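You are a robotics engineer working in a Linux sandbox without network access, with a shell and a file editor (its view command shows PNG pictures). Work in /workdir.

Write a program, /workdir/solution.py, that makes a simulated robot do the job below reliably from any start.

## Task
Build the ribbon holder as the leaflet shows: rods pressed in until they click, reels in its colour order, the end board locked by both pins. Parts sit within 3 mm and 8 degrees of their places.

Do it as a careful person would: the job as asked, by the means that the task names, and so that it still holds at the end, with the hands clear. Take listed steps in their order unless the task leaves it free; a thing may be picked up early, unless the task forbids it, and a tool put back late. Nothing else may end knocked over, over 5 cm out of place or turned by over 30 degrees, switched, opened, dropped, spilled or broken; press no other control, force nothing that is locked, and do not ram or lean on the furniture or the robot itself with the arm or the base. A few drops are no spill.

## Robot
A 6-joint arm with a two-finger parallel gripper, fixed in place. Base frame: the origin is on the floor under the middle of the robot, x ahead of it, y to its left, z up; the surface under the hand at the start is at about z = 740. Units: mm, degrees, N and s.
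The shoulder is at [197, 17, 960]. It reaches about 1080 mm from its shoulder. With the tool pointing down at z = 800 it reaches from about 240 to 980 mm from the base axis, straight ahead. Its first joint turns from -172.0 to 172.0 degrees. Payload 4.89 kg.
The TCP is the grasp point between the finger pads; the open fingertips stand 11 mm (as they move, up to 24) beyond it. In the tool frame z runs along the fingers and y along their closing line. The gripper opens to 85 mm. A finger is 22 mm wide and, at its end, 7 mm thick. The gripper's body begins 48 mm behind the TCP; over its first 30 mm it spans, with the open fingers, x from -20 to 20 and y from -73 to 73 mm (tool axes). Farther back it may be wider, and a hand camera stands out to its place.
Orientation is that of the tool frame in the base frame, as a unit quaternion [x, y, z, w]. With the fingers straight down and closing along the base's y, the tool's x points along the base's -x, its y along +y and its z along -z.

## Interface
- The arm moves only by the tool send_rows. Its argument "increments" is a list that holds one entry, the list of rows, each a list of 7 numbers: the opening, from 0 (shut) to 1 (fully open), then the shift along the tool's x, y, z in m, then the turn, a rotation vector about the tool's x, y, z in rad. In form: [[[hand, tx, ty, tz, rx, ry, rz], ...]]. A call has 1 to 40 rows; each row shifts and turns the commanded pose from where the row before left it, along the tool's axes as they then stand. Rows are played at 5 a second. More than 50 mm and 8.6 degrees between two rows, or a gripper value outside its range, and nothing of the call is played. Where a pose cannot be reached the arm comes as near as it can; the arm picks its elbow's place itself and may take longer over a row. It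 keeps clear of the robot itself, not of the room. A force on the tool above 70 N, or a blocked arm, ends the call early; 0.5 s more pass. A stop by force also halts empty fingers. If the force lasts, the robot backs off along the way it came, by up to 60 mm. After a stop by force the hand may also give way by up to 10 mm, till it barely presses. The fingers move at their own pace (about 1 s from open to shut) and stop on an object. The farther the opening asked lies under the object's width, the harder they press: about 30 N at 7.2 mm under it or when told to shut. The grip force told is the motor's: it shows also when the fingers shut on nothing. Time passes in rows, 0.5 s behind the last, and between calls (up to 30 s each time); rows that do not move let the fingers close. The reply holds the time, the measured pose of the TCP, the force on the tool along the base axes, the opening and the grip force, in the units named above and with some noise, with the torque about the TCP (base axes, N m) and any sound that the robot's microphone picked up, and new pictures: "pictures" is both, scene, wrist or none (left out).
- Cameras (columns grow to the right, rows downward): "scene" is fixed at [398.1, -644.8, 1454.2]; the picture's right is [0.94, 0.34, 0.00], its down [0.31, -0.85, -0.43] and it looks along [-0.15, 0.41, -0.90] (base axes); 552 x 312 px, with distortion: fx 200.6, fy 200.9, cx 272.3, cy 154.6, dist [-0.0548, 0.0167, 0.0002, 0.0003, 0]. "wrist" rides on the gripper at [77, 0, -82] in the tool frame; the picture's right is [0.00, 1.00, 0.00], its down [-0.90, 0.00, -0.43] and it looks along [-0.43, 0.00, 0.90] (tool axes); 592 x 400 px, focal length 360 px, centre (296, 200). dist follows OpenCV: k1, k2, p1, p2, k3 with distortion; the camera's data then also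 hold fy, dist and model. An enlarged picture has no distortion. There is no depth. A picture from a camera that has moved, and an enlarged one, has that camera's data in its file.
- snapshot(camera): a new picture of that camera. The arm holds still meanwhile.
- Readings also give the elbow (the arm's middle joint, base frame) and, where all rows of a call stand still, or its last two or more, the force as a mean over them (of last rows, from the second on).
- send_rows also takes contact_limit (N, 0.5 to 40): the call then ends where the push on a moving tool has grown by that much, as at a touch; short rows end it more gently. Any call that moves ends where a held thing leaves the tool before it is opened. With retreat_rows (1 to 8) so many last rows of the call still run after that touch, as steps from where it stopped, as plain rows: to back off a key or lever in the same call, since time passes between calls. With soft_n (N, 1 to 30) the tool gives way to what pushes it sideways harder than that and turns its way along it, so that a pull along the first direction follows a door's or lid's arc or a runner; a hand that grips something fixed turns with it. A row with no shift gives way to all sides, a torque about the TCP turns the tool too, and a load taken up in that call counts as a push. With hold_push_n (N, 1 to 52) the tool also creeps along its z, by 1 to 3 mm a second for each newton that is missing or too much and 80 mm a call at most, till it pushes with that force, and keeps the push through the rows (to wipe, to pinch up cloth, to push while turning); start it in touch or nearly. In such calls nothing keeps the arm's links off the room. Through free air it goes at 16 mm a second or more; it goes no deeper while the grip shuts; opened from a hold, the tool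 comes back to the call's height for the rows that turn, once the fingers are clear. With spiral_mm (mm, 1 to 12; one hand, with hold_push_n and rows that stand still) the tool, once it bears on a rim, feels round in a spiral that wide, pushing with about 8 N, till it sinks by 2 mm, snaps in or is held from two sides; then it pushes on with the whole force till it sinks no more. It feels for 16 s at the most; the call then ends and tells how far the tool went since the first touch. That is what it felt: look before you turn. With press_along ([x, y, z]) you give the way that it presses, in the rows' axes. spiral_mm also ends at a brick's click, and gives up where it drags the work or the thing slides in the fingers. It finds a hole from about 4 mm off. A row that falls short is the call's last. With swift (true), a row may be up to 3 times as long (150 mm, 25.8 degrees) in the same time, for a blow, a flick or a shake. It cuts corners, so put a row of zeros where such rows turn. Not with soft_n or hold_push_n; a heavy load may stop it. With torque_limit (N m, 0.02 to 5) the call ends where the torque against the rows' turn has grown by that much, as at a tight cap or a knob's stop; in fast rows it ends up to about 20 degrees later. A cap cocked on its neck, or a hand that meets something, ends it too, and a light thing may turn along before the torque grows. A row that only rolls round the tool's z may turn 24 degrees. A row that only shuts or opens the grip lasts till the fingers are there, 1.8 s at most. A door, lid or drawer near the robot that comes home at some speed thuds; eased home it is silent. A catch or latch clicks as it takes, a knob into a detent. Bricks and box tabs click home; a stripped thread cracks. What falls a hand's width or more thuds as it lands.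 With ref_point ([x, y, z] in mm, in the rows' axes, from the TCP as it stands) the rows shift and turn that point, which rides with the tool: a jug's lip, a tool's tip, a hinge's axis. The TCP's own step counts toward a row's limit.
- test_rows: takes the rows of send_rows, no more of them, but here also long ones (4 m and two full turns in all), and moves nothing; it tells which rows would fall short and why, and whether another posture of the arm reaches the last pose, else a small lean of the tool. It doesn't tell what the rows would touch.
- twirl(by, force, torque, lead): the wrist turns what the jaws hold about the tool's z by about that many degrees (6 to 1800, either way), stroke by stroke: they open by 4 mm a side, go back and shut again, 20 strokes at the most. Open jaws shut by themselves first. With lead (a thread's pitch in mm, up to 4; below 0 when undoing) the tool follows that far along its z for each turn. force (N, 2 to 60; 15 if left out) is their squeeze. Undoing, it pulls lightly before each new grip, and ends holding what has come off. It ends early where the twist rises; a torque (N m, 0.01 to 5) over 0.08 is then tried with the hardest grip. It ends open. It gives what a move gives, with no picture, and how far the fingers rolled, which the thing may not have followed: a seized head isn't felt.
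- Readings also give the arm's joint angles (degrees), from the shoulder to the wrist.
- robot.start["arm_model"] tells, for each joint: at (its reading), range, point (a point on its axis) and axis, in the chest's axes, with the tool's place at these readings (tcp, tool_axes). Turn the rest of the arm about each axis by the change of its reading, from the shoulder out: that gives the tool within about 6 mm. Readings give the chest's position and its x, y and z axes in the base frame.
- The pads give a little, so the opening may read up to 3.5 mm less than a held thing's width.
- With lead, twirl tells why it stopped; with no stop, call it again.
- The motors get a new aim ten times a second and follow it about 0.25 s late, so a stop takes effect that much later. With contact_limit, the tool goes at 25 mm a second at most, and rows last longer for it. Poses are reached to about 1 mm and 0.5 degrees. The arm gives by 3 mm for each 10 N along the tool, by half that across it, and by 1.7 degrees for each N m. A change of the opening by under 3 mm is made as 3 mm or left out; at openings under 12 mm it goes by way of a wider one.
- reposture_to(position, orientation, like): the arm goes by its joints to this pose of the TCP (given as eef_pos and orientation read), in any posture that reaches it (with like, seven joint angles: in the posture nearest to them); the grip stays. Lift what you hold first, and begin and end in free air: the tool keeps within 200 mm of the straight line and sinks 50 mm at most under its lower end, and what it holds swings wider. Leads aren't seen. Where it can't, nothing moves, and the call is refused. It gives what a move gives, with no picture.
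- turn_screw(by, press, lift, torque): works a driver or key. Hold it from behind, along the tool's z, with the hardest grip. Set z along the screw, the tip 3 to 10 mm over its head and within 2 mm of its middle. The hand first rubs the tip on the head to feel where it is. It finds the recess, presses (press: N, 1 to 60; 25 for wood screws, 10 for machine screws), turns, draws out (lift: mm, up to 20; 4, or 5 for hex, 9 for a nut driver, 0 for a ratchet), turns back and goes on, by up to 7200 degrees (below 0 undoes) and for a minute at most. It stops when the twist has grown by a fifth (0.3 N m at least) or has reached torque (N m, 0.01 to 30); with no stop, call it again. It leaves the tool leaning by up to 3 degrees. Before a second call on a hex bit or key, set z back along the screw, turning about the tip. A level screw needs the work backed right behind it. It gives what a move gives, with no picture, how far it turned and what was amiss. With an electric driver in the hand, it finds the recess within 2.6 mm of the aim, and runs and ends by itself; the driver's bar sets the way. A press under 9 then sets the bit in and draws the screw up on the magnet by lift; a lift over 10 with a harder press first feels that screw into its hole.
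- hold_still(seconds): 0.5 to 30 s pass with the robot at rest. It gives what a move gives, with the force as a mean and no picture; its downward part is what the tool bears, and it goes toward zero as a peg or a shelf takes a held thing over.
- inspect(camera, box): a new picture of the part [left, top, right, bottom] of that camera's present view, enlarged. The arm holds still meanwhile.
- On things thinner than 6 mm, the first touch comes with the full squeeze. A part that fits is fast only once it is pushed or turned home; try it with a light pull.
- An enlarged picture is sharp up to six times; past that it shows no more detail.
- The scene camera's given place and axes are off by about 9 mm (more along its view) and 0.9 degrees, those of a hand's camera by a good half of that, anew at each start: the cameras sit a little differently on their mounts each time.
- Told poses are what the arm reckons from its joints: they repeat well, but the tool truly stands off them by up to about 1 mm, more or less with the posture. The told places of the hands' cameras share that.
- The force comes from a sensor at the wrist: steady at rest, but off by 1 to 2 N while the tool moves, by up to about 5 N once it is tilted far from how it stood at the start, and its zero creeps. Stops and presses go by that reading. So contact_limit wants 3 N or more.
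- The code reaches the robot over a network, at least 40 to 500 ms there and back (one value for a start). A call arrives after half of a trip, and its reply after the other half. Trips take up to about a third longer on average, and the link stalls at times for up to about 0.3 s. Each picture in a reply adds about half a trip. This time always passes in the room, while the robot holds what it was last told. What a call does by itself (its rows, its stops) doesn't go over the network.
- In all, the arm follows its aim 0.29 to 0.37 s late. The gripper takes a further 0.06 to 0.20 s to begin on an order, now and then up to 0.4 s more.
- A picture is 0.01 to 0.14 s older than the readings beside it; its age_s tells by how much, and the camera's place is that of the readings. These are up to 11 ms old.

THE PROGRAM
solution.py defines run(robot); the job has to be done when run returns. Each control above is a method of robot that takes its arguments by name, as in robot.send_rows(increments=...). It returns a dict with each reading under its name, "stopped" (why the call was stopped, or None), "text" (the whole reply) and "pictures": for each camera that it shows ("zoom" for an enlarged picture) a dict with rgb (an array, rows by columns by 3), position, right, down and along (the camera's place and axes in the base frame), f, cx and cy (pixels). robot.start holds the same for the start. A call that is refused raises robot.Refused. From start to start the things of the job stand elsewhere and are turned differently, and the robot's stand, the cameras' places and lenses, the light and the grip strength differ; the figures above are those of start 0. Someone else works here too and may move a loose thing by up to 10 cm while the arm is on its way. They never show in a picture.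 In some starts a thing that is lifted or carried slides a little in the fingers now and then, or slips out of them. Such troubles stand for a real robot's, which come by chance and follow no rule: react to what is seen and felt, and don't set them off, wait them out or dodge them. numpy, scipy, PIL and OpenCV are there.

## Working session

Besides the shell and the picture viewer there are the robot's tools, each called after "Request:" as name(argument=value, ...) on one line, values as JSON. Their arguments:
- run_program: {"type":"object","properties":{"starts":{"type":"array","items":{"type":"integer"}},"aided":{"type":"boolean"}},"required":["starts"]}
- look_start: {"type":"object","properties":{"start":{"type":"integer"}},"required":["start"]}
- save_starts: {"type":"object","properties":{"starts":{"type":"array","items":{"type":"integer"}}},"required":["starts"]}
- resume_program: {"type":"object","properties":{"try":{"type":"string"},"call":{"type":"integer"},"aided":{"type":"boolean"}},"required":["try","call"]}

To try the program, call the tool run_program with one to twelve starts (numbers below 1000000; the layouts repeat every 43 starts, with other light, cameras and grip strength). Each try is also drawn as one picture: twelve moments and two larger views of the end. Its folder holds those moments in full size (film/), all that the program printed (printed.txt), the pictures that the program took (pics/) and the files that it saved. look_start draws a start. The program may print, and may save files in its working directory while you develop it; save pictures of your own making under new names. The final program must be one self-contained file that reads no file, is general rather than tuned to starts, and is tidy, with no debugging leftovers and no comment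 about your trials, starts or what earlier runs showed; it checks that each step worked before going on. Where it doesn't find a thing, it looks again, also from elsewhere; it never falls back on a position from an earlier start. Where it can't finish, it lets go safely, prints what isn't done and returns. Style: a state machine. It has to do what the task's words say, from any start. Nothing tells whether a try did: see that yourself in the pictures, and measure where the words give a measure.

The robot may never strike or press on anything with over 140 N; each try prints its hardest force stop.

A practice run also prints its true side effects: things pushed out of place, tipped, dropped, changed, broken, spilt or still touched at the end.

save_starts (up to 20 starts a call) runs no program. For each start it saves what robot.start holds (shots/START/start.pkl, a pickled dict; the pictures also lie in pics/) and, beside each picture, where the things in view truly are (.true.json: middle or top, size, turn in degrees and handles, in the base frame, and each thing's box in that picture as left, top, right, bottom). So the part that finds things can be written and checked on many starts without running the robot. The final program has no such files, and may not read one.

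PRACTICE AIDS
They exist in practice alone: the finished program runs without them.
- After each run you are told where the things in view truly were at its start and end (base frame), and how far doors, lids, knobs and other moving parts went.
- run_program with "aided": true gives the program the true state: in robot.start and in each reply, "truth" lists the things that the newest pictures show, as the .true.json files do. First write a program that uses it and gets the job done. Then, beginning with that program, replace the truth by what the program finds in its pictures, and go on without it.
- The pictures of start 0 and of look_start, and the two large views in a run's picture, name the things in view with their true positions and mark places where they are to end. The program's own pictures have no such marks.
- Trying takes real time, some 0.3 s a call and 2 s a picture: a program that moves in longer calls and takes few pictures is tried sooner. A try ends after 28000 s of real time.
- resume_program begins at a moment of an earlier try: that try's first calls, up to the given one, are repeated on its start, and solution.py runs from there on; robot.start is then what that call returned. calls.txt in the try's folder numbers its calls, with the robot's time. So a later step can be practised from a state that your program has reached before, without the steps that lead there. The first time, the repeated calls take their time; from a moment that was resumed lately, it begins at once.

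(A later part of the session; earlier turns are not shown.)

```bash
cd /workdir; cat src/c_arm.py src/d_sight.py
```

```text
# ---------------------------------------------------------------- the arm

class Kinematics:
    """Tells from the arm's model whether, and with which joint angles, a pose is reached."""

    JOINTS = [0, 1, 3, 4, 5, 6]
    SPARE = np.array([[4, 4, 14, 6, 8, 4], [4, 4, 5, 6, 8, 4]])

    def __init__(self, start):
        model = start["arm_model"]
        chest = Pose(start["chest position"], np.array(start["chest axes"], float).T)
        self.at = np.array(model["at"], float)[self.JOINTS]
        self.points = chest.at(np.array(model["point"], float)[self.JOINTS])
        self.axes = unit(np.array(model["axis"], float)[self.JOINTS] @ chest.R.T)
        self.tool = chest * Pose(model["tcp"], np.array(model["tool_axes"], float).T)
        low, high = np.array(model["range"], float)[self.JOINTS].T
        self.low, self.high = low + self.SPARE[0], high - self.SPARE[1]
        self.centre = self.points[0] * (1, 1, 0)

    def forward(self, angles):
        R, p, points, axes = np.eye(3), np.zeros(3), [], []
        for point, axis, step in zip(self.points, self.axes, turn(self.axes * np.radians(angles - self.at)[:, None])):
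            points.append(R @ point + p)
            axes.append(R @ axis)
            R, p = R @ step, p + R @ (point - step @ point)
        return Pose(p, R) * self.tool, np.array(points), np.array(axes)

    def solve(self, goal):
        """Joint angles for a tool pose, in the arm's usual posture, or None where it is out of reach."""
        swing = wrap(heading(goal.p - self.centre) - heading(self.tool.p - self.centre))
        roll = heading(goal.R[:, 1]) - heading(self.tool.R[:, 1])
        angles = self.at + (swing, 0, 0, 0, 0, swing - roll)
        for _ in range(20):
            pose, points, axes = self.forward(angles)
            error = np.r_[goal.p - pose.p, 300 * rotvec_of(goal.R @ pose.R.T)]
            if np.linalg.norm(error) < 1.0:
                angles[[0, 5]] = wrap(angles[[0, 5]])
                return angles if np.all((angles >= self.low) & (angles <= self.high)) else None
            J = np.c_[np.cross(axes, pose.p - points), 300 * axes].T
            step = np.degrees(np.linalg.solve(J.T @ J + 25 * np.eye(6), J.T @ error))
            angles += step * min(1.0, 20.0 / np.abs(step).max())
        return None

    def links(self, angles):
        """Points along the middle of the forearm and the wrist."""
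        elbow, first, second, third = self.forward(angles)[1][2:]
        return np.r_[np.linspace(elbow, first, 8), np.linspace(first, second, 4), np.linspace(second, third, 3)]


class Bumped(Exception):
    """A move through free air ended early."""


class Slipped(Exception):
    """The held part has left the fingers."""


class Arm:
    """Turns poses into rows and keeps track of the commanded pose."""

    def __init__(self, robot):
        self.robot = robot
        self.kinematics = Kinematics(robot.start)
        self.read(robot.start)
        self.aim, self.agreed = self.pose, 1
        self.opening = min(self.width, FULL_OPENING)
        self.held_width = None

    def read(self, reply):
        self.reply = reply
        self.pose = Pose(reply["eef_pos"], Rotation.from_quat(reply["orientation"]).as_matrix())
        self.width = float(reply["gripper_width"])
        self.force = np.array(reply["ft_force"], float)
        self.stopped = reply.get("stopped")
        self.heard = " ".join(line for line in reply["text"].splitlines() if line.startswith("heard"))

    def steps(self, start, goal, pace):
        distance, angle = start.gap(goal)
        count = int(np.ceil(max(distance / pace, angle / 7.5, 1e-6)))
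        return [start.toward(goal, (k + 1) / count) for k in range(count)]

    def rows(self, poses):
        rows = [np.r_[self.opening / FULL_OPENING, here.local(there.p) / 1000, rotvec_of(here.R.T @ there.R)]
                for here, there in zip([self.aim] + poses, poses)]
        return [np.round(rows, 7).tolist()]

    def allows(self, poses):
        """Asks the robot whether it can follow the poses without meeting itself."""
        poses = [pose for before, pose in zip([None] + poses, poses) if pose is not before]
        poses = [poses[k] for k in np.unique(np.linspace(len(poses) - 1, 0, 40).round().astype(int))]
        try:
            return not self.robot.test_rows(increments=self.rows(poses)).get("would fall short")
        except self.robot.Refused:
            return False

    def play(self, poses, rest=0, pictures="none", **options):
        """Sends one row for each pose. Returns False where the robot stopped early."""
        poses = list(poses) + [poses[-1]] * rest
        for first in range(0, len(poses), 40):
            batch, last = poses[first:first + 40], first + 40 >= len(poses)
            self.read(self.robot.send_rows(increments=self.rows(batch), pictures=pictures if last else "none", **options))
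            short = self.stopped or "out of reach" in self.reply["text"]
            self.aim, self.agreed = (self.pose, 1) if short else (batch[-1], self.agreed)
            if self.held_width is not None and self.width < self.held_width - 5.5:
                self.held_width = None
                raise Slipped()
            if short:
                return False
        return True

    def glide(self, poses, rest=0, pictures="none"):
        """Goes through free air."""
        if not self.play(poses, rest, pictures):
            raise Bumped()
        self.agreed += 1
        distance, angle = self.aim.gap(self.pose)
        self.aim = self.aim.toward(self.pose, 1.0 if distance > 3 or angle > 2 else max(1.0 / self.agreed, 0.2))

    def move(self, *waypoints, pace=20.0, rest=0, pictures="none"):
        """Goes through free air along straight lines, pausing at the corners."""
        poses, here = [], self.aim
        for goal in waypoints:
            poses += [here] * (2 if poses else 0) + self.steps(here, goal, pace)
            here = goal
        self.glide(poses, rest, pictures)

    def swing(self, start, goal, pace):
        """Poses from start to goal that pass round the base and turn the hand the way its joint allows."""
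        centre = self.kinematics.centre
        a, b = start.p - centre, goal.p - centre
        sweep = wrap(heading(b) - heading(a))
        yaw = wrap(heading(goal.R[:, 1]) - heading(start.R[:, 1]))
        first, last = self.kinematics.solve(start), self.kinematics.solve(goal)
        if first is not None and last is not None:
            allowed = (last[0] - first[0]) - (last[5] - first[5])
            yaw = allowed + wrap(yaw - allowed)
        level = Pose(goal.p, rot_z(-yaw) @ goal.R)
        distance, tilt = start.gap(level)
        round_base = np.hypot(*(a + b)[:2]) / 2 < 380 and abs(sweep) > 30
        if round_base:
            distance += np.radians(abs(sweep)) * np.hypot(*b[:2]) / 2
        count = int(np.ceil(max(distance / pace, np.hypot(tilt, yaw) / 7.5, 1e-6)))
        poses = []
        for share in np.arange(1, count + 1) / count:
            pose = start.toward(level, share)
            if round_base:
                pose.p = centre + rot_z(sweep * share) @ (a + share * (rot_z(-sweep) @ b - a))
            poses.append(Pose(pose.p, rot_z(yaw * share) @ pose.R))
        return poses

    def feel(self, goal, limit, pace=5.0, pictures="none", **options):
        """Goes slowly straight to goal. Returns False where it met something first."""
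        start = self.aim
        if self.play(self.steps(start, goal, pace), 0, pictures, contact_limit=limit, **options):
            return True
        if "on the row's line" in (self.stopped or ""):
            way = goal.p - start.p
            self.aim = start.toward(goal, (self.pose.p - start.p) @ way / max(way @ way, 1e-6))
        return False

    def grip(self, opening, pictures="none"):
        self.opening, self.held_width = float(np.clip(opening, 0, FULL_OPENING)), None
        self.play([self.aim], 1, pictures)


# ---------------------------------------------------------------- pictures

class Lens:
    """What is learnt about the hand camera: how it really sits, and its colour cast."""

    def __init__(self):
        self.mount = Pose()
        self.balance = np.ones(3, np.float32)


class Shot:
    """One picture of the hand camera."""

    def __init__(self, picture, tool, opening, lens):
        self.lens, self.tool, self.opening = lens, tool, opening
        U, _, V = np.linalg.svd(np.array([picture[name] for name in ("right", "down", "along")], float).T)
        self.told = Pose(tool.at(CAMERA.p), U @ V)
        self.f, self.centre = picture["f"], np.array([picture["cx"], picture["cy"]]) - 0.5
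        self.rgb = cv2.GaussianBlur(np.asarray(picture["rgb"], np.float32), (0, 0), 0.8)
        self.size = np.array(self.rgb.shape[1::-1])
        self.colours = {}
        self.open_view = np.ones(self.rgb.shape[:2], np.uint8)
        for piece in finger_pieces(opening):
            hull = cv2.convexHull(np.clip(self.project(tool.at(loft(piece, (2, 2, 2)))), -5000, 5000).astype(np.int32))
            cv2.fillConvexPoly(self.open_view, hull, 0)
        self.open_view = cv2.erode(self.open_view, np.ones((5, 5), np.uint8))

    @property
    def camera(self):
        return self.told * self.lens.mount

    def project(self, points):
        q = self.camera.local(points)
        return self.f * q[..., :2] / np.maximum(q[..., 2:], 1.0) + self.centre

    def rays(self, pixels):
        flat = (np.asarray(pixels, float) - self.centre) / self.f
        return np.concatenate([flat, np.ones_like(flat[..., :1])], -1) @ self.camera.R.T

    def on_level(self, pixels, z):
        rays, eye = self.rays(pixels), self.camera.p
        return eye + rays * (z - eye[2]) / np.minimum(rays[..., 2:], -1e-3)

    def scale(self, point):
        """Pixels to a millimetre at that point."""
        return self.f / max(self.camera.local(point)[2], 1.0)

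    def sample(self, image, pixels):
        pixels = np.asarray(pixels, np.float32)
        flat = pixels.reshape(len(pixels), -1, 2)
        values = cv2.remap(image, flat[..., 0], flat[..., 1], cv2.INTER_LINEAR, borderMode=cv2.BORDER_REPLICATE)
        return values.reshape(pixels.shape[:-1] + image.shape[2:])

    def shows(self, pixels, border=3):
        inside = np.all((pixels > border) & (pixels < self.size - 1 - border), -1)
        column, row = np.clip(np.round(pixels), 0, self.size - 1).astype(int).T
        return inside & (self.open_view[row, column] > 0)

    def colour(self, name):
        """How much each pixel is of that colour, from 0 to 1."""
        if name not in self.colours:
            hue, saturation, value = cv2.split(cv2.cvtColor(self.rgb * self.lens.balance, cv2.COLOR_RGB2HSV))
            self.colours[name] = likeness(name, hue, saturation, value).astype(np.float32)
        return self.colours[name]


def ramp(values, low, high):
    return np.clip((values - low) / (high - low), 0, 1)


# colour: middle hue, half range of the hue, least saturation
HUES = {"purple": (270, 22, 0.32), "orange": (18, 6.5, 0.66), "pink": (335, 13, 0.32), "red": (358, 10, 0.52),
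        "yellow": (43, 7, 0.7), "green": (135, 35, 0.28), "blue": (224, 20, 0.35), "wood": (32, 12, 0.2)}


def likeness(name, hue, saturation, value):
    if name == "white":
        return ramp(saturation, 0.34, 0.22) * ramp(value, 50, 90)
    if name == "bright white":
        return ramp(saturation, 0.17, 0.1) * ramp(value, 80, 110)
    if name == "pale wood":
        return 2.5 * np.log(value + 10) + 3 * likeness("wood", hue, saturation, value)
    middle, half, least = HUES[name]
    return (ramp(np.abs(wrap(hue - middle)), half + 3, half - 3) * ramp(saturation, least - 0.08, least + 0.08)
            * ramp(value, 14, 30))


# ---------------------------------------------------------------- fitting a shape to pictures

class Matches:
    """Points of a shape (in its own frame) and the picture lines that they should lie on."""

    def __init__(self, shot, points, normals, targets, weights):
        self.shot, self.points, self.normals, self.targets, self.weights = shot, points, normals, targets, weights


def visible_edges(shot, shape, pose, others=(), count=180):
    """Evenly spread points of the edges that the shot shows: points, pixels, outward normals, is outline."""
    eye = pose.local(shot.camera.p)
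    sight = unit(eye - shape.start)
    left, right = (shape.left * sight).sum(1), (shape.right * sight).sum(1)
    facing = np.minimum(left, right)
    outline = ((left * right <= 0) & (left != right)) | ((shape.style == RIM) & (facing > 0.25))
    chosen = np.flatnonzero(outline | ((shape.style == CREASE) & (facing > 0.15)))
    along = shot.project(pose.at(shape.end[chosen])) - shot.project(pose.at(shape.start[chosen]))
    lengths = np.minimum(np.linalg.norm(along, axis=1), 600) * np.where(shape.style[chosen] == RIM, 2.5, 1) + 1e-6
    ends = np.cumsum(lengths)
    marks = (np.arange(count) + 0.5) / count * ends[-1]
    k = np.searchsorted(ends, marks)
    edge, share = chosen[k], 1 - (ends[k] - marks) / lengths[k]
    points = shape.start[edge] + share[:, None] * (shape.end[edge] - shape.start[edge])
    world = pose.at(points)
    pixels, normals = shot.project(world), unit(along[k][:, ::-1] * (1, -1))
    outward = shot.project(pose.at(points + 0.2 * unit(shape.outward[edge]))) - pixels
    normals *= np.where((outward * normals).sum(1) < 0, -1, 1)[:, None]
    depths = np.r_[1.5, 3, 5, np.arange(8, 110, 5.0)]
    to_eye = unit(shot.camera.p - world)[:, None] * depths[:, None]
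    clear = distance_to([shape.at(pose), *others], world[:, None] + to_eye, 1.0).min(1) > -0.25
    backed = (shape.style[edge] == SMOOTH) & (shape.at(pose).distance(world[:, None] - to_eye[:, :8]).min(1) < -0.6)
    keep = clear & ~backed & shot.shows(pixels)
    return points[keep], pixels[keep], normals[keep], outline[edge][keep]


def find_edges(shot, colour, pixels, normals, outline, reach):
    """Offsets along the normals to the likeliest edges, and how plain each is (0 to 1)."""
    offsets = np.arange(-reach - 2.5, reach + 2.51, 0.5)
    lines = pixels[:, None] + normals[:, None] * offsets[:, None]
    rgb, member = shot.sample(shot.rgb, lines), shot.sample(shot.colour(colour), lines)
    slope = np.linalg.norm(rgb[:, 2:] - rgb[:, :-2], axis=2)[:, 3:-3] / np.sqrt(rgb[:, 4:-4].mean(2) / 128 + 0.1)
    drop = np.clip(member[:, :-8] - member[:, 8:], -0.2, 1)
    fitting = np.where(outline[:, None], 0.25 + 0.75 * drop, 0.6)
    peak = (slope[:, 1:-1] >= slope[:, :-2]) & (slope[:, 1:-1] > slope[:, 2:])
    offsets = offsets[5:-5]
    score = np.minimum(slope, 40 + slope / 5)[:, 1:-1] * fitting[:, 1:-1] * np.exp(-0.5 * (offsets / reach) ** 2) * peak
    rows, k = np.arange(len(pixels)), score.argmax(1)
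    a, b, c = slope[rows, k], slope[rows, k + 1], slope[rows, k + 2]
    found = offsets[k] + 0.25 * np.clip((a - c) / np.minimum(a - 2 * b + c, -1e-6), -1, 1)
    return found, ramp(b, 3, 9) * (score[rows, k] > 0) * np.clip(2 * fitting[rows, k + 1], 0.1, 1)


def match_edges(shot, shape, pose, others, reach):
    points, pixels, normals, outline = visible_edges(shot, shape, pose, others)
    if not len(points):
        return Matches(shot, points, normals, pixels, np.zeros(0))
    offsets, plain = find_edges(shot, shape.colour, pixels, normals, outline, reach)
    return Matches(shot, points, normals, pixels + normals * offsets[:, None], plain * np.where(outline, 1, 0.5))


class Guess:
    """A pose with how far it may be off: shifts (mm) along and turns (degrees) about the axes of basis."""

    def __init__(self, pose, shifts, turns, basis=np.eye(3)):
        self.pose, self.basis = pose, basis
        self.spread = np.r_[shifts, np.radians(turns)]


MOUNT_SPREAD = np.r_[7, 7, 7, np.radians([0.8, 0.8, 0.8])]


def improve(pose, guess, matches, slack, lens=None):
    """One robust least squares step on the pose and, with lens, on the camera's mount."""
    size = 6 if lens is None else 12
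    off = np.r_[(pose.p - guess.pose.p) @ guess.basis, rotvec_of(pose.R @ guess.pose.R.T) @ guess.basis]
    spread = guess.spread
    if lens is not None:
        off, spread = np.r_[off, lens.mount.p, rotvec_of(lens.mount.R)], np.r_[spread, MOUNT_SPREAD]
    H, g = np.diag(1 / spread ** 2), off / spread ** 2
    for m in matches:
        camera, world = m.shot.camera, pose.at(m.points)
        q = camera.local(world)
        miss = ((m.shot.project(world) - m.targets) * m.normals).sum(1)
        pull = m.shot.f / q[:, 2:] * np.c_[m.normals, -(m.normals * q[:, :2]).sum(1) / q[:, 2]]
        in_room = pull @ camera.R.T
        J = np.c_[in_room @ guess.basis, np.cross(world - pose.p, in_room) @ guess.basis, -pull, np.cross(pull, q)][:, :size]
        weights = m.weights / (1 + (miss / slack) ** 2) / slack ** 2 * min(1.0, 60.0 / max(len(miss), 1))
        H, g = H + (J.T * weights) @ J, g + (J.T * weights) @ miss
    step = -np.linalg.solve(H, g)
    if lens is not None:
        lens.mount = lens.mount * Pose(step[6:9], turn(step[9:]))
    return Pose(pose.p + guess.basis @ step[:3], turn(guess.basis @ step[3:6]) @ pose.R)


def fit_edges(shots, shape, guess, reaches, others=(), start=None, lens=None):
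    """Draws the shape's edges on to those in the shots, searching less far each round."""
    pose = guess.pose if start is None else start
    for reach in reaches:
        matches = [match_edges(shot, shape, pose, others, reach) for shot in shots]
        for slack in (reach / 2, reach / 4, reach / 5):
            pose = improve(pose, guess, matches, max(slack, 0.4), lens)
    return pose


def support(shot, shape, pose, others=(), within=1.3):
    """The share of the shape's visible outline that the shot bears out, and the share that is in view."""
    _, pixels, normals, outline = visible_edges(shot, shape, pose, others)
    if outline.sum() < 8:
        return 0.0, 0.0
    offsets, plain = find_edges(shot, shape.colour, pixels[outline], normals[outline], outline[outline], 2.5)
    return float(np.mean(plain * (np.abs(offsets) < within))), len(pixels) / 180.0


# ---------------------------------------------------------------- finding the holder

def dark_spots(shot, level):
    """Places on a level where the picture shows a dark spot of a pin hole's size on white."""
    grey = shot.rgb.mean(2)
    width = int(18 * shot.f / (shot.camera.p[2] - level)) | 1
    around = cv2.morphologyEx(grey, cv2.MORPH_CLOSE, cv2.getStructuringElement(cv2.MORPH_ELLIPSE, (width, width)))
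    _, _, stats, middles = cv2.connectedComponentsWithStats(((grey < 0.55 * around) & (around > 80)).astype(np.uint8))
    ring = 11 * np.c_[np.cos(np.arange(12) * np.pi / 6), np.sin(np.arange(12) * np.pi / 6), np.zeros(12)]
    spots = []
    for (_, _, w, h, area), middle in zip(stats[1:], middles[1:]):
        spot = shot.on_level(middle, level)
        across = 12 * shot.scale(spot)
        if 0.5 * across < max(w, h) < 1.5 * across and area > 0.45 * w * h:
            if shot.sample(shot.colour("white"), shot.project(spot + ring)).mean() > 0.7:
                spots.append(spot)
    return spots


def find_holder(shot):
    """The holder's pose from its two pin holes and its white plate, or None."""
    spots = dark_spots(shot, TABLE_Z + PLATE_TOP)
    inside = grid(np.arange(70, 150, 10), np.arange(-48, 49, 12), [PLATE_TOP])
    outside = np.r_[grid(np.arange(90, 150, 10), (-96, 96), [0]), grid([170], np.arange(-60, 61, 15), [0])]
    best, best_support = None, 0.55
    for a in spots:
        for b in spots:
            if abs(np.linalg.norm(a - b) - 2 * PIN_Y) > 9:
                continue
            R = rot_z(heading(a - b) - 90)
            pose = Pose((a + b) / 2 - R @ (PIN_X, 0, PLATE_TOP), R)
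            white = [shot.sample(shot.colour("white"), shot.project(pose.at(points))).mean() for points in (inside, outside)]
            if white[0] > 0.75 and white[1] < 0.5:
                pose = fit_edges([shot], HOLDER, Guess(pose, (8, 8, 8), (0.5, 0.5, 4)), (6, 4, 3, 2))
                share, _ = support(shot, HOLDER, pose)
                if share > best_support:
                    best, best_support = pose, share
    return best


def reel_bearing(picture, centre):
    """The heading, from the arm's base, at which the room camera sees most purple and pink, or None."""
    rgb = cv2.GaussianBlur(np.asarray(picture["rgb"], np.float32), (0, 0), 0.8)
    hue, saturation, value = cv2.split(cv2.cvtColor(rgb, cv2.COLOR_RGB2HSV))
    rows, columns = np.nonzero((hue > 250) & (hue < 340) & (saturation > 0.3) & (value > 50))
    rays = (np.outer((columns - picture["cx"]) / picture["f"], picture["right"])
            + np.outer((rows - picture["cy"]) / picture["f"], picture["down"]) + picture["along"])
    rays = rays[rays[:, 2] < -0.1]
    points = picture["position"] + rays * (TABLE_Z + 40 - picture["position"][2]) / rays[:, 2:] - centre
    points = points[np.hypot(points[:, 0], points[:, 1]) < 1100]
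    return float(np.median(heading(points.T))) if len(points) > 5 else None


def white_balance(shots, holder):
    """Gains that make the holder's plate grey."""
    plate = holder.at(grid(np.arange(40, 150, 10), np.arange(-48, 49, 12), [PLATE_TOP]))
    seen = np.concatenate([shot.sample(shot.rgb, shot.project(plate))[shot.shows(shot.project(plate))] for shot in shots])
    seen = seen[np.argsort(seen.max(1))[:len(seen) // 2]]
    return np.median(seen.mean(1, keepdims=True) / seen, axis=0).astype(np.float32)
```

```bash
cd /workdir; cat src/e_find.py src/f_room.py
```

```text
# ---------------------------------------------------------------- finding loose parts

COMPASS = np.c_[np.cos(np.arange(24) * np.pi / 12), np.sin(np.arange(24) * np.pi / 12)]
STANDING = rot_y(-90)


def patches(shot, colour, gap, least, hidden):
    """Outlines of the patches of a colour, with gaps closed; gap and least are in pixels."""
    mask = ((shot.colour(colour) > 0.5) & (shot.open_view > 0) & ~hidden).astype(np.uint8)
    mask = cv2.medianBlur(mask, 3)
    mask = cv2.morphologyEx(mask, cv2.MORPH_CLOSE, cv2.getStructuringElement(cv2.MORPH_ELLIPSE, (int(gap) | 1,) * 2))
    outlines, _ = cv2.findContours(mask, cv2.RETR_EXTERNAL, cv2.CHAIN_APPROX_NONE)
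    outlines = [outline for outline in outlines if cv2.contourArea(outline) > least]
    return [outline[:, 0].astype(float) for outline in sorted(outlines, key=cv2.contourArea, reverse=True)]


def match_surface(shot, shape, pose, maps, span):
    """Slides a round part over the picture, by up to span, to where its colours fit. Returns the score and the shift."""
    points, normals, areas, woven = shape.skin
    weights = areas * np.maximum((normals * unit(pose.local(shot.camera.p) - points)).sum(1) - 0.1, 0)
    points, woven, weights = points[weights > 0], woven[weights > 0], weights[weights > 0]
    scale = shot.scale(pose.p)
    outline = shot.project(pose.at(shape.corners))
    hull = outline[(outline @ COMPASS.T).argmax(0)] + 0.12 * shape.radius * scale * COMPASS
    ring = np.r_[hull, (hull + np.roll(hull, 1, 0)) / 2]
    shifts = grid(*[np.linspace(-span, span, 17)] * 2)[:, None] * scale
    inside = shot.sample(maps, shot.project(pose.at(points)) + shifts)[:, np.arange(len(points)), woven]
    scores = inside @ weights / weights.sum() - 1.5 * shot.sample(maps, ring + shifts)[..., 2].mean(1)
    return scores.max(), shifts[scores.argmax(), 0]


def surface_maps(shot, colour, scale):
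    """For each pixel: how well it does for a plain face, for ribbon, and how badly for the part's surroundings."""
    plain = shot.colour(colour)
    saturation = 1 - shot.rgb.min(2) / (shot.rgb.max(2) + 8)
    kernel = np.ones((int(8 * scale) | 1,) * 2, np.uint8)
    checks = ramp(cv2.morphologyEx(saturation, cv2.MORPH_CLOSE, kernel) - cv2.morphologyEx(saturation, cv2.MORPH_OPEN, kernel),
                  0.1, 0.22)
    maps = np.dstack([plain, np.maximum(checks, 0.4 * plain), plain]).astype(np.float32)
    unseen = shot.open_view == 0
    unseen[[0, -1]] = unseen[:, [0, -1]] = True
    maps[unseen] = (0.5, 0.5, 0)
    return maps


def borne_out(shot, shape, pose, others):
    """How well the shot bears the pose out (0 to 1), and how much that counts (0 where it is out of view)."""
    share, in_view = support(shot, shape, pose, others)
    return share, float(ramp(in_view, 0.15, 0.5))


def settle(shots, shape, pose, others, reaches=(6, 4, 3, 2)):
    """Fits a part that rests on something to the shots."""
    height = 6.0 if len(shots) > 1 or shape.kind in ("reel", "board") else 0.5
    if shape.kind == "rod":
        return fit_edges(shots, shape, Guess(pose, (0.5, 6, height), (0.1, 0.3, 4), pose.R), reaches, others)
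    return fit_edges(shots, shape, Guess(pose, (6, 6, height), (1.0, 1.0, 12)), reaches, others)


def sighting(shot, shape, pose, others, reaches=(6, 4, 3, 2)):
    pose = settle([shot], shape, pose, others, reaches)
    return np.prod(borne_out(shot, shape, pose, others)), pose


def find_round(shot, shape, others, hidden):
    """Reels or pins of the shape's colour, on end or on their side, as (support, pose)."""
    half, radius = shape.corners[:, 0].max(), shape.radius
    scale = shot.f / (shot.camera.p[2] - TABLE_Z - radius)
    sweep, most = (180, 12) if shape.kind == "reel" else (360, 22)
    outlines = [outline for outline in patches(shot, shape.colour, 1, 0.3 * (radius * scale) ** 2, hidden)
                if cv2.contourArea(outline.astype(np.float32)) < most * (radius * scale) ** 2]
    maps = surface_maps(shot, shape.colour, scale) if outlines else None
    sightings = []
    for outline in outlines[:3]:
        middle = outline.mean(0)
        for level, attitudes in ((half + 2, [STANDING]), (radius + 5, [rot_z(yaw) for yaw in range(0, sweep, 12)])):
            place = shot.on_level(middle, TABLE_Z + level)
            (score, shift), R = max(((match_surface(shot, shape, Pose(place, R), maps, 0.9 * radius), R) for R in attitudes),
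                                    key=lambda fit: fit[0][0])
            if score > 0.55:
                share, pose = sighting(shot, shape, Pose(shot.on_level(middle + shift, TABLE_Z + level), R), others)
                sightings.append((share * min(1.0, score / 0.75), pose))
    return sightings


def silhouettes(shot, placed, margin):
    """The pixels that the placed shapes cover."""
    mask = np.zeros(shot.rgb.shape[:2], np.uint8)
    for shape, pose in placed:
        for solid in shape.solids:
            points = pose.at(solid.corners())
            if shot.camera.local(points)[:, 2].min() > 5:
                cv2.fillConvexPoly(mask, cv2.convexHull(np.clip(shot.project(points), -4000, 4000).astype(np.int32)), 1)
    return cv2.dilate(mask, np.ones((2 * margin + 1,) * 2, np.uint8)) > 0


def find_board(shot, others, hidden):
    """The end board, from the white of whichever side is up, as (support, pose)."""
    scale = shot.f / (shot.camera.p[2] - TABLE_Z)
    sightings = []
    for outline in patches(shot, "bright white", 3, 500 * scale ** 2, hidden)[:5]:
        for R, half, levels in ((np.eye(3), 36, (0, 15)), (STANDING, 6, (0,)), (rot_z(180) @ STANDING, 6, (0,))):
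            for level in levels:
                points = shot.on_level(outline, TABLE_Z + level + 2 * half)[:, :2].astype(np.float32)
                middle, sides, angle = cv2.minAreaRect(points)
                if 95 < max(sides) < 180 and (min(sides) < 40 if half == 36 else 55 < min(sides) < 90):
                    yaw = angle if sides[0] < sides[1] else angle + 90
                    pose = Pose((*middle, TABLE_Z + level + half), rot_z(yaw) @ R)
                    sightings.append(sighting(shot, BOARD, pose, others, (12, 8, 5, 3, 2)))
    return sightings


def bar_sides(picture, valid):
    """For each pixel of a plan view (1 mm a pixel): how much it darkens 5 mm to both sides, across the rows."""
    slope = cv2.Sobel(picture, cv2.CV_32F, 0, 1) / 8 * valid
    rising, falling = (cv2.dilate(sign * slope, np.ones((3, 1), np.uint8)) for sign in (1, -1))
    return np.clip(np.minimum(np.roll(rising, 5, 0), np.roll(falling, -5, 0)) / 0.045, 0, 1)


def rod_candidates(shot, level, hidden):
    middle = shot.on_level(shot.centre - (0, 40), level)
    half = int(np.clip(0.9 * np.linalg.norm(shot.camera.p - middle), 150, 330))
    plan = grid(np.arange(-half, half), np.arange(-half, half), [0])[:, [1, 0, 2]]
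    pixels = shot.project(middle + plan)
    usable = (shot.colour("wood") > 0.3) & ~hidden
    valid = shot.shows(pixels) & (shot.sample(usable.astype(np.float32), pixels.reshape(2 * half, -1, 2)).ravel() > 0.5)
    picture = shot.sample(np.log(shot.rgb.mean(2) + 10), pixels.reshape(2 * half, -1, 2))
    valid = valid.reshape(picture.shape).astype(np.float32)
    found = []
    for yaw in range(0, 180, 3):
        M = cv2.getRotationMatrix2D((half, half), yaw, 1.0)
        sides = bar_sides(*(cv2.warpAffine(image, M, picture.shape) for image in (picture, valid)))
        beyond = cv2.blur(sides, (25, 1))
        scores = cv2.blur(sides, (125, 1)) - 0.4 * np.maximum(np.roll(beyond, 88, 1), np.roll(beyond, -88, 1))
        for _ in range(3):
            _, score, _, (x, y) = cv2.minMaxLoc(scores)
            scores[max(y - 10, 0):y + 11, max(x - 100, 0):x + 101] = 0
            found.append((score, Pose(middle + rot_z(yaw) @ (x - half, y - half, 0), rot_z(yaw))))
    chosen = []
    for score, pose in sorted(found, key=lambda item: -item[0]):
        if score > 0.55 and all(ROD.at(other).distance(pose.p) > 10 for _, other in chosen):
            chosen.append((score, pose))
    return chosen[:4]


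def centre_rod(shot, pose):
    """Shifts a rod along itself to where the shot shows its sides."""
    strip = pose.at(grid(np.arange(-14, 15), np.arange(-120, 121), [0])[:, [1, 0, 2]])
    picture = shot.sample(np.log(shot.rgb.mean(2) + 10), shot.project(strip).reshape(29, -1, 2))
    sides = (bar_sides(picture, 1.0)[13:16].max(0) - 0.5) * shot.shows(shot.project(strip)).reshape(29, -1)[14]
    pattern = np.r_[-np.ones(12), np.zeros(6), np.ones(125), np.zeros(6), -np.ones(12)]
    scores = np.correlate(sides, pattern, "valid")
    return pose * Pose((np.flatnonzero(scores > scores.max() - 0.7).mean() - len(scores) // 2, 0, 0))


def find_rods(shot, hidden):
    """Rods, each as if on its rest and as if on the table, as (score, pose)."""
    sightings = []
    for score, pose in rod_candidates(shot, TABLE_Z + 26, hidden):
        pixels = shot.project(pose.at([(-60, 0, 0), (60, 0, 0)]))
        for height in (31, 6):
            a, b = shot.on_level(pixels, TABLE_Z + height)
            sightings.append((score, centre_rod(shot, Pose((a + b) / 2, rot_z(heading(b - a))))))
    return sightings


def find_leaflet(shots, holder):
    """The leaflet's pose from the white of its printed side against the table, or None."""
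    def on_face(xs, heights):
        x, z = grid(xs, heights).T
        return np.c_[x, -96 + z * (RIDGE[0] + 96) / RIDGE[1], z]

    along = np.linspace(-200, 200, 11)
    inside = np.r_[on_face(along, [5]), on_face((-203, 203), (20, 50, 80, 120))]
    outside = np.r_[grid(along, [-104], [0]), on_face((-219, 219), (5, 20, 50, 80))]
    points, signs = np.r_[inside, outside], np.r_[np.ones(len(inside)), -np.ones(len(outside))]
    maps = [(shot.colour("white") - 0.5) * ~silhouettes(shot, [(HOLDER, holder)], 4) * shot.open_view for shot in shots]
    maps = [cv2.copyMakeBorder(image[1:-1, 1:-1].astype(np.float32), 1, 1, 1, 1, cv2.BORDER_CONSTANT) for image in maps]
    places, best, best_score = grid(np.arange(-180, 330, 12), np.arange(160, 420, 8), [0]), None, 8.0
    for yaw in np.arange(-24, 25, 3):
        room = holder.at(places[:, None] + points @ rot_z(yaw).T)
        scores = sum(shot.sample(image, shot.project(room)) for shot, image in zip(shots, maps)) @ signs
        if scores.max() > best_score:
            best, best_score = holder * Pose(places[scores.argmax()], rot_z(yaw)), scores.max()
    if best is None:
        return None
    return fit_edges(shots, LEAFLET, Guess(best, (12, 12, 0.5), (0.1, 0.1, 4)), (10, 6, 4), [HOLDER.at(holder)])


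# ---------------------------------------------------------------- what is where

REST_SOLIDS = [Box((-100, -88, 0), (100, 88, 15)), Box((0, -70, 0), (13, 16, 31)), Box((-69, -70, 0), (-56, 16, 31)),
               Box((56, -68, 0), (88, -42, 28)), Box((56, 42, 0), (88, 68, 28))]


class Thing:
    """A part that has been seen, with the shots that show it where it now is."""

    def __init__(self, shape, pose, shots=()):
        self.shape, self.pose, self.shots = shape, pose, list(shots)

    @property
    def body(self):
        return self.shape.at(self.pose)


class Room:
    """The holder, the leaflet, the rest and the parts, as last seen."""

    def __init__(self, holder):
        self.holder, self.leaflet, self.rest = holder, None, None
        self.loose, self.mounted = [], []

    def bodies(self, without=None):
        bodies = [HOLDER.at(self.holder)] + [thing.body for thing in self.loose + self.mounted if thing is not without]
        bodies += [LEAFLET.at(self.leaflet)] if self.leaflet else []
        return bodies + ([Body(REST_SOLIDS, self.rest)] if self.rest else [])

    def note_rest(self, board):
        """The rest is known from the board that stands in its slot."""
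        if board.R[2, 2] > 0.95 and BOARD.bottom(board) > TABLE_Z + 8:
            R = rot_z(heading(board.R[:, 0]) + (0 if board.R[:, 0] @ self.holder.R[:, 0] > 0 else 180))
            self.rest = Pose((*board.p[:2], TABLE_Z), R) * Pose((-72, 0, 0))

    def sightings(self, shot, shape):
        """Poses at which the shot may show a part of that shape that is not yet accounted for."""
        known = [(thing.shape, thing.pose) for thing in self.loose + self.mounted
                 if thing.shape.colour == shape.colour or shape.kind == "rod"]
        known += [(HOLDER, self.holder)] * (shape.kind == "board")
        hidden = silhouettes(shot, known, 3)
        printed = silhouettes(shot, [(LEAFLET, self.leaflet)] if self.leaflet else [], 2)
        if shape.kind == "rod":
            found = find_rods(shot, hidden | printed)
        elif shape.kind == "board":
            found = find_board(shot, self.bodies(), hidden | printed)
        else:
            found = find_round(shot, shape, self.bodies(), hidden | printed)
        return [pose for share, pose in sorted(found, key=lambda item: -item[0]) if share > 0.45]

    def discover(self, shape, shots):
        """Adds the part of that shape that the shots bear out best, if there is one, to the loose ones."""
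        others, best, best_score = self.bodies(), None, 0.15
        candidates = [(shot, pose) for shot in shots for pose in self.sightings(shot, shape)]
        tried = []
        for first, pose in sorted(candidates, key=lambda item: np.linalg.norm(item[0].camera.p - item[1].p)):
            if any(np.linalg.norm(pose.p - other.p) < 7 and abs(pose.R[:, 0] @ other.R[:, 0]) > 0.95 for other in tried):
                continue
            showing = [shot for shot in shots if borne_out(shot, shape, pose, others)[1] > 0]
            pose = settle(showing or [first], shape, pose, others, (8, 6, 4, 3, 2))
            tried.append(pose)
            verdicts = [borne_out(shot, shape, pose, others) for shot in showing]
            score = sum((share - 0.45) * weight for share, weight in verdicts)
            score -= 0.1 * len(verdicts) * (shape.kind == "pin" and pose.R[2, 0] < 0.7)
            if score > best_score and -5 < shape.bottom(pose) - TABLE_Z < 90:
                best_score = score
                best = Thing(shape, pose, [shot for shot, (share, _) in zip(showing, verdicts) if share > 0.5])
        if best is not None:
            self.loose.append(best)
        return best

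    def confirm(self, thing, shot):
        """Refines a part's pose with a new shot. Returns False where the shot does not show it there."""
        others = self.bodies(thing)
        near = sorted(thing.shots, key=lambda old: np.linalg.norm(old.camera.p - thing.pose.p))
        shots = near[:3] + [shot]
        pose = settle(shots, thing.shape, thing.pose, others, (10, 6, 4, 3, 2))
        if thing.shape.kind == "rod":
            pose = centre_rod(shot, pose)
        if np.prod(borne_out(shot, thing.shape, pose, others)) < 0.5:
            return False
        thing.pose, thing.shots = pose, shots
        return True


def clearance(bodies, points):
    """The least distance from the points to the bodies and the table."""
    return min(distance_to(bodies, points).min(), points[..., 2].min() - TABLE_Z)
```

```bash
cd /workdir; cat src/g_holds.py src/h_job.py
```

```text
# ---------------------------------------------------------------- the steps and the ways to hold their parts

class Step:
    """One part of the leaflet, with its place in the holder's frame."""

    def __init__(self, name, shape, place):
        self.name, self.shape, self.place = name, shape, place
        self.thing, self.tries = None, 0


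def leaflet_steps():
    sides = ((1, "far"), (-1, "near"))
    pin_axes = np.array([[0, 0, 1], [0, -1, 0], [1, 0, 0]], float)
    return ([Step(name + " rod", ROD, Pose((ROD_END - 68.5, side * ROD_Y, ROD_Z))) for side, name in sides]
            + [Step(colour + " reel", reel_shape(colour, width), Pose((x, side * ROD_Y, ROD_Z)))
               for colour, width, side, x in REELS]
            + [Step("end board", BOARD, Pose((BOARD_X, 0, PLATE_TOP + 36)))]
            + [Step(name + " pin", PIN, Pose((PIN_X, side * PIN_Y, PLATE_TOP + 11.5), pin_axes)) for side, name in sides])


# kind: the opening on the part, before taking it, and after letting it go
OPENINGS = {"rod": (12, 34, 24), "reel": (54, 70, 60), "board": (12, 30, 20), "pin": (17, 34, 25)}


def hold(kind, R, point, depth, turned=False):
    """The tool's pose in the part's frame, with the fingertips that far past a point of the part."""
    return Pose(point + (depth - fingertip(OPENINGS[kind][0])) * R[:, 2], R @ rot_z(180 * turned))


def holds(kind):
    """The ways to hold a part, as (cost, tool pose in the part's frame)."""
    if kind == "rod":
        return [(abs(pitch) / 10 + 3 * turned + (depth < 8) + abs(x + 5) / 6, hold(kind, hand_down(180, pitch), (x, 0, 0), depth, turned))
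                for pitch, depth, x, turned in grid((0, 12, -12, 25), (8.5, 4.5, 2.5), (-5, 15), (0, 1))]
    if kind == "reel":
        return [(abs(pitch - 22) / 8 + 3 * turned + (12 - depth) / 2 + x / 2, hold(kind, hand_down(180, pitch), (x, 0, 0), depth, turned))
                for pitch, depth, x, turned in grid((6, 14, 22, 30, 38, 46), (12, 7), (2, 4.5), (0, 1))]
    if kind == "board":
        return [(abs(pitch) / 10 + abs(y) / 10 + (19 - depth) / 2, hold(kind, hand_down(90, pitch), (0, y, 36 - depth), 0))
                for pitch, depth, y in grid((0, 10, -10, 20, -20, 30, -30, 38, -38, 45, -45), (19, 15), (0, 8, -8))]
    return [(abs(lean - 18) / 6 + 3 * turned + z / 2 + (x + 2) / 3, hold(kind, hand_down(180, 90 - lean), (x, 0, z), 0, turned))
            for lean, x, z, turned in grid((12, 18, 24, 32, 45), (-2, 2, 6), (0, 1.5, 3, 4.5), (0, 1))]


def squared(axis, toward):
    """Axes with x along axis and z as near to toward as can be."""
    y = unit(np.cross(toward, axis))
    return np.c_[axis, y, np.cross(axis, y)]


def likenesses(thing, holder):
    """The poses that a part might as well be said to have, as (cost, pose)."""
    kind, pose = thing.shape.kind, thing.pose
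    if kind == "board":
        return [(0.5 * (R[:, 0] @ holder.R[:, 0] > 0), Pose(pose.p, R)) for R in (pose.R, pose.R @ rot_z(180))]
    found = []
    for axis in (pose.R[:, 0], -pose.R[:, 0])[:1 + (kind == "reel")]:
        standing = abs(axis[2]) > 0.7
        R = squared(axis, holder.R[:, 0] if standing else UP)
        backward = 0 if standing else 1.5 * (1 - axis @ holder.R[:, 0])
        rolls = np.arange(-165, 181, 15) if standing else np.arange(-20, 21, 10)
        found += [(backward + abs(roll) / (50 if standing else 6), Pose(pose.p, R @ rot_x(roll))) for roll in rolls]
    return found


def mountings(step):
    """The poses, in the holder's frame, in which a part may be put in its place, the best first."""
    kind, outward = step.shape.kind, -np.sign(step.place.p[1])
    if kind == "board":
        return [step.place * Pose(R=rot_z(flip)) for flip in (180, 0)]
    rolls = {"rod": (0, 12, -12), "reel": (10, 0, 20, -10), "pin": (0, 12, -12, 24, -24)}[kind]
    return [step.place * Pose(R=rot_x(outward * roll)) for roll in rolls]


def way_in(step):
    """Shifts from a part's place, in the holder's frame: where it is measured, and where it starts going in."""
    if step.shape.kind == "pin":
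        return np.array([12.0, 0, 20]), np.array([0.0, 0, 14])
    if step.shape.kind == "board":
        return np.array([28.0, 0, 14]), np.array([25.0, 0, 4])
    ahead = 17.0 if step.shape.kind == "rod" else ROD_END + step.shape.corners[:, 0].max() + 4 - step.place.p[0]
    return np.array([ahead + 8, 0, 0]), np.array([ahead, 0, 0])


def viewpoint(target, distance, yaw, pitch):
    """The tool pose that has the target a little above the middle of the hand camera's picture."""
    R = hand_down(yaw, pitch)
    return Pose(target - R @ (distance * CAMERA.R @ unit((0, -0.1, 1)) + CAMERA.p), R)


# ---------------------------------------------------------------- the job

class NoWay(Exception):
    """The arm has no clear way to a pose."""


class Job:
    """A state machine: each state is a method that returns the next state."""

    def __init__(self, robot):
        self.arm, self.lens = Arm(robot), Lens()
        self.steps, self.room = leaflet_steps(), None
        self.step = self.thing = self.held = self.mounting = None
        self.last_seen, self.views = None, 0

    def run(self):
        state = self.seek_holder
        while state is not None:
            try:
                state = state()
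            except Slipped:
                state = self.after_slip
            except (Bumped, NoWay):
                state = self.after_bump

    # ------------------------------------------------------------ moving and looking

    def shot(self):
        return Shot(self.arm.reply["pictures"]["wrist"], self.arm.pose, self.arm.width, self.lens)

    def hand(self):
        """Points over the hand and what it holds, in the tool frame."""
        points = hand_points(self.arm.width)
        return points if self.held is None else np.r_[points, self.held.at(self.thing.shape.extremes)]

    def arm_fits(self, pose):
        angles = self.arm.kinematics.solve(pose)
        if angles is None or self.room.leaflet is None:
            return angles is not None
        return LEAFLET.at(self.room.leaflet).distance(self.arm.kinematics.links(angles)).min() > 65

    def route(self, goal, then=()):
        """Poses that lead up, across at the lowest clear height and down to the goal, or None."""
        arm, start, bodies, points = self.arm, self.arm.aim, self.room.bodies(), self.hand()
        if not self.arm_fits(goal):
            return None
        refusals = 0
        for height in np.arange(min(start.p[2], goal.p[2]), max(start.p[2], goal.p[2], 1080) + 20, 20):
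            first, last = (Pose((*pose.p[:2], max(pose.p[2], height)), pose.R) for pose in (start, goal))
            across = arm.swing(first, last, 40)
            swept = (pose.at(points) for pose in [first] + across)
            if not all(clearance(bodies, hand) > 14 and hand[:, 2].min() > TABLE_Z + 55 for hand in swept):
                continue
            up = arm.steps(start, first, 25) + [first] if first.p[2] > start.p[2] + 0.5 else []
            down = [last, last] + arm.steps(last, goal, 25) if last.p[2] > goal.p[2] + 0.5 else []
            if all(clearance(bodies, pose.at(points)) > 1 for pose in down) and all(map(self.arm_fits, across[::2])):
                if arm.allows(up + across + down + list(then)):
                    return up + across + down
                refusals += 1
                if refusals == 3:
                    break
        return None

    def go(self, goal, pictures="none"):
        poses = self.route(goal)
        if poses is None:
            raise NoWay()
        self.arm.glide(poses, 1, pictures)

    def look_at(self, target, distance, yaws, pitches=(5, 20, -12, 35)):
        """A shot of the target from the first of these directions that the arm can take, or None."""
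        facing = heading(-self.room.holder.R[:, 0])
        bodies = self.room.bodies()
        for yaw in yaws:
            for pitch in pitches:
                goal = viewpoint(target, distance, facing + yaw, pitch)
                poses = self.route(goal) if clearance(bodies, goal.at(self.hand())) > 25 else None
                if poses is not None:
                    self.arm.glide(poses, 1, "wrist")
                    return self.shot()
        return None

    # ------------------------------------------------------------ planning

    def mounting_for(self, held, margin):
        """How the present part, so held, goes into its place with the hand clear of all else; or None."""
        bodies, holder = self.room.bodies(self.thing), self.room.holder
        on, _, off = OPENINGS[self.step.shape.kind]
        outside, entry = way_in(self.step)
        for mounting in mountings(self.step):
            tools = [holder * mounting.shifted(shift) * held.inv() for shift in (0, entry / 4, entry / 2, entry, outside)]
            checks = [(tools[0], off)] + [(tool, on) for tool in tools]
            if all(clearance(bodies, tool.at(hand_points(opening))) > margin for tool, opening in checks):
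                if self.arm_fits(tools[0]) and self.arm_fits(tools[-1]):
                    return mounting
        return None

    def grasps(self):
        """Yields (pose of the part, hold) for the ways to take the present part that also serve to mount it."""
        kind, bodies = self.thing.shape.kind, self.room.bodies(self.thing)
        on, wide, _ = OPENINGS[kind]
        ways, shut, spread = holds(kind), hand_points(on), hand_points(wide)
        options = sorted(((a + b, pose, k) for a, pose in likenesses(self.thing, self.room.holder)
                          for k, (b, _) in enumerate(ways)), key=lambda option: option[0])
        for margin, tight in ((4.0, 1.2), (1.0, 0.3)):
            mountable = {}
            for _, pose, k in options:
                tool = pose * ways[k][1]
                if tool.R[2, 2] > -0.66 or abs(tool.R[2, 1]) > 0.4 or mountable.get(k) is False:
                    continue
                swept = np.concatenate([tool.at(shut)] + [tool.at(spread) + rise * UP for rise in (0, 12, 28, 48)])
                if swept[:, 2].min() < TABLE_Z + 0.8 or distance_to(bodies, swept).min() < margin:
                    continue
                if k not in mountable:
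                    mountable[k] = self.mounting_for(ways[k][1].inv(), tight) is not None
                if mountable[k] and self.arm_fits(tool):
                    yield pose, ways[k][1]

    # ------------------------------------------------------------ states: getting to know the room

    def seek_holder(self):
        arm, centre = self.arm, self.arm.kinematics.centre
        bearing = reel_bearing(arm.reply["pictures"]["scene"], centre)
        bearing = heading(arm.pose.p - centre) if bearing is None else bearing
        for reach, aside in grid((500, 620), (0, -35, 35, -70, 70)):
            goal = Pose(centre + rot_z(bearing + aside) @ (reach, 0, 1050), hand_down(bearing + aside))
            poses = arm.swing(arm.aim, goal, 40)
            if arm.allows(poses):
                arm.glide(poses, 1, "wrist")
                shot = self.shot()
                holder = find_holder(shot)
                if holder is not None:
                    self.room, self.overview = Room(Pose((*holder.p[:2], TABLE_Z), holder.R)), [shot]
                    return self.calibrate
        return self.finish

    def calibrate(self):
        """Looks at the holder from several sides, to learn its pose and how the camera sits."""
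        room, shots = self.room, self.overview
        shots += [self.look_at(room.holder.at((65, 90, 0)), 460, (-80, -50, 0))]
        room.leaflet = find_leaflet([shot for shot in shots if shot], room.holder)
        middle = room.holder.at((65, 0, 30))
        for yaw, pitches in ((-55, (5, 15)), (0, (-15, -5)), (55, (5, -5)), (0, (25, 15))):
            shots.append(self.look_at(middle, 290, (yaw, 0.6 * yaw), pitches))
        shots.append(self.look_at(middle, 230, (0,), (0, 10)))
        shots[:] = [shot for shot in shots if shot]
        guess = Guess(room.holder, (15, 15, 4), (0.1, 0.1, 3))
        room.holder = fit_edges(shots[1:], HOLDER, guess, (16, 12, 9, 6, 4, 3, 2, 2), lens=self.lens)
        self.lens.balance = white_balance(shots, room.holder)
        for shot in shots:
            shot.colours.clear()
        return self.survey

    def survey(self):
        room = self.room
        views = (((-200, -30), 370, (0, -30, 30)), ((230, 60), 380, (0, -40, -80)), ((390, 0), 380, (-85, -120, -50, 180)))
        shots = [self.look_at(room.holder.at((*spot, 30)), distance, yaws, (-5, 10, 25)) for spot, distance, yaws in views]
        shots = [shot for shot in shots if shot]
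        room.leaflet = find_leaflet(self.overview + shots, room.holder) or room.leaflet
        board = room.discover(BOARD, shots)
        if board is not None:
            room.note_rest(board.pose)
        for step in sorted(self.steps, key=lambda step: step.shape.kind != "reel"):
            if step.shape is not BOARD:
                room.discover(step.shape, self.overview[:1] + shots)
        return self.next_step

    # ------------------------------------------------------------ states: taking a part

    def next_step(self):
        self.step = next((step for step in self.steps if step.thing is None), None)
        if self.step is None:
            return self.finish
        self.step.tries += 1
        return self.locate if self.step.tries <= 8 else self.finish

    def locate(self):
        """Takes a close look, from the side, at where the part was last seen."""
        room, shape = self.room, self.step.shape
        self.thing = next((thing for thing in room.loose if thing.shape is shape), None)
        if self.thing is None:
            return self.search
        self.views += 1
        side = 1 if self.views % 2 else -1
        yaws = {"board": (-50, -130, 50, 0), "reel": (-35, 35, 0, -70)}.get(shape.kind, (-75, 75, -110, -40, 0, 180))
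        shot = self.look_at(self.thing.pose.p, 215, yaws)
        return self.approach if shot is None or room.confirm(self.thing, shot) else self.lose(shot)

    def lose(self, shot):
        """The part is not where it was: look for it in that shot, else elsewhere."""
        self.room.loose.remove(self.thing)
        self.last_seen = self.thing.pose.p
        return self.next_step if self.room.discover(self.step.shape, [shot]) else self.search

    def search(self):
        """Looks over the table, outward from where the part was last seen."""
        room, shape = self.room, self.step.shape
        near = room.holder.at((-200 if shape.kind == "reel" else 330, 0, 0)) if self.last_seen is None else self.last_seen
        near = np.array([*near[:2], TABLE_Z + 20])
        spots = room.holder.at(grid((-380, -170, 40, 250, 460), (-150, 110), [20]))
        views = [(near, 320, -20), (near, 320, -100), (near, 320, 60)]
        views += [(spot, 340, 0) for spot in sorted(spots, key=lambda spot: np.linalg.norm(spot - near))]
        shots, self.last_seen = [], None
        for spot, distance, yaw in views:
            shot = self.look_at(spot, distance, yaw + np.array([0, -40, 40, -90, 90, 180]))
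            shots = shots[-1:] + [shot] * (shot is not None)
            if shot is not None and room.discover(shape, shots):
                return self.next_step
        return self.finish

    def approach(self):
        """Goes to just above the part and looks again, till the hand stands right."""
        arm, thing = self.arm, self.thing
        if thing.shape is ROD and (self.room.rest or self.room.holder).R[:, 0] @ thing.pose.R[:, 0] < 0:
            thing.pose = thing.pose * Pose(R=rot_z(180))
        arm.opening = OPENINGS[thing.shape.kind][1]
        for _, (pose, grasp) in zip(range(25), self.grasps()):
            tool = pose * grasp
            above = tool.shifted(48 * UP)
            poses = self.route(above, arm.steps(above, tool, 8))
            if poses is not None:
                break
        else:
            return self.finish
        self.grasp = thing.pose.inv() * tool
        for _ in range(3):
            arm.glide(poses, 1, "wrist")
            shot, before = self.shot(), thing.pose
            if not self.room.confirm(thing, shot):
                return self.lose(shot)
            tool = thing.pose * self.grasp
            if tool.shifted(48 * UP).gap(arm.pose)[0] < 5:
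                break
            poses = arm.steps(arm.aim, tool.shifted(48 * UP), 10)
        self.held = grasp.inv()
        self.tool = tool
        return self.take

    def take(self):
        arm, kind, held = self.arm, self.thing.shape.kind, self.held
        self.held = None
        above = self.tool.shifted(42 * UP)
        arm.move(above)
        if not arm.feel(self.tool, 5):
            arm.move(above)
            return self.next_step
        arm.grip(0)
        if abs(arm.width - (OPENINGS[kind][0] - 1)) > 3.5:
            arm.grip(OPENINGS[kind][1])
            arm.move(above)
            return self.next_step
        self.room.loose.remove(self.thing)
        self.held, arm.held_width = held, arm.width
        arm.move(arm.aim.shifted(22 * UP), pace=8)
        return self.carry

    # ------------------------------------------------------------ states: mounting it

    def tool_at(self, shift):
        """The tool pose that has the held part at that shift from its place."""
        return self.seen_holder * self.mounting.shifted(np.array(shift, float)) * self.held.inv()

    def measure(self, shot):
        """Finds in one shot how the part lies in the fingers, and the holder behind it. Returns the support."""
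        shape, tool = self.thing.shape, shot.tool
        guess = Guess(tool * self.held, (5, 1.5, 5), (0.7, 8, 0.7), tool.R)
        pose = fit_edges([shot], shape, guess, (12, 8, 5, 3, 2))
        share = borne_out(shot, shape, pose, [])[0]
        self.held = tool.inv() * pose
        others = [thing.body for thing in self.room.mounted] + [shape.at(pose)]
        guess = Guess(self.room.holder, (0.7, 0.7, 0.5), (0.05, 0.05, 0.15))
        self.seen_holder = fit_edges([shot], HOLDER, guess, (4, 3, 2), others)
        return share

    def carry(self):
        """Brings the part before its place and measures it there."""
        self.seen_holder = self.room.holder
        self.mounting = self.mounting_for(self.held, 1.2) or self.mounting_for(self.held, 0.0)
        self.go(self.tool_at(way_in(self.step)[0]), "wrist")
        self.measure(self.shot())
        return getattr(self, "fit_" + self.step.shape.kind)

    def fit_rod(self):
        arm = self.arm
        arm.move(self.tool_at(way_in(self.step)[1]))
        arm.feel(self.tool_at((7, 0, 0)), 6)
        arm.feel(self.tool_at((-5, 0, 0)), 26, 3)
        return self.let_go

    def fit_reel(self):
        arm = self.arm
        arm.move(self.tool_at(way_in(self.step)[1]))
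        arm.feel(self.tool_at((0, 0, 0)), 8)
        return self.let_go

    def fit_board(self):
        arm = self.arm
        entry = way_in(self.step)[1]
        arm.move(self.tool_at(entry))
        arm.feel(self.tool_at(entry - (0, 0, 8)), 4, 1.5)
        arm.move(self.tool_at((entry[0], 0, 0.4)))
        arm.feel(self.tool_at((0, 0, 0.4)), 10, 3)
        return self.let_go

    def fit_pin(self):
        arm = self.arm
        arm.move(self.tool_at(way_in(self.step)[1]))
        arm.feel(self.tool_at((0, 0, 6)), 6, 2)
        arm.feel(self.tool_at((0, 0, -7)), 26, 2)
        return self.let_go

    def let_go(self):
        arm = self.arm
        arm.move(arm.pose)
        self.thing.pose, self.thing.shots, self.held = arm.pose * self.held, [], None
        arm.grip(OPENINGS[self.step.shape.kind][2])
        arm.move(arm.aim * Pose((0, 0, -45)), pace=10)
        self.room.mounted.append(self.thing)
        self.step.thing = self.thing
        return self.check

    def check(self):
        shot = self.look_at(self.thing.pose.p, 215, (0,))
        self.room.confirm(self.thing, shot)
        return self.next_step

    def after_slip(self):
        self.held, self.last_seen = None, self.arm.pose.p
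        return self.search

    def after_bump(self):
        return self.finish

    def finish(self):
        missing = [step.name for step in self.steps if step.thing is None]
        print("Not done: " + ", ".join(missing) if missing else "The ribbon holder is built.")
        return None


def run(robot):
    Job(robot).run()
```

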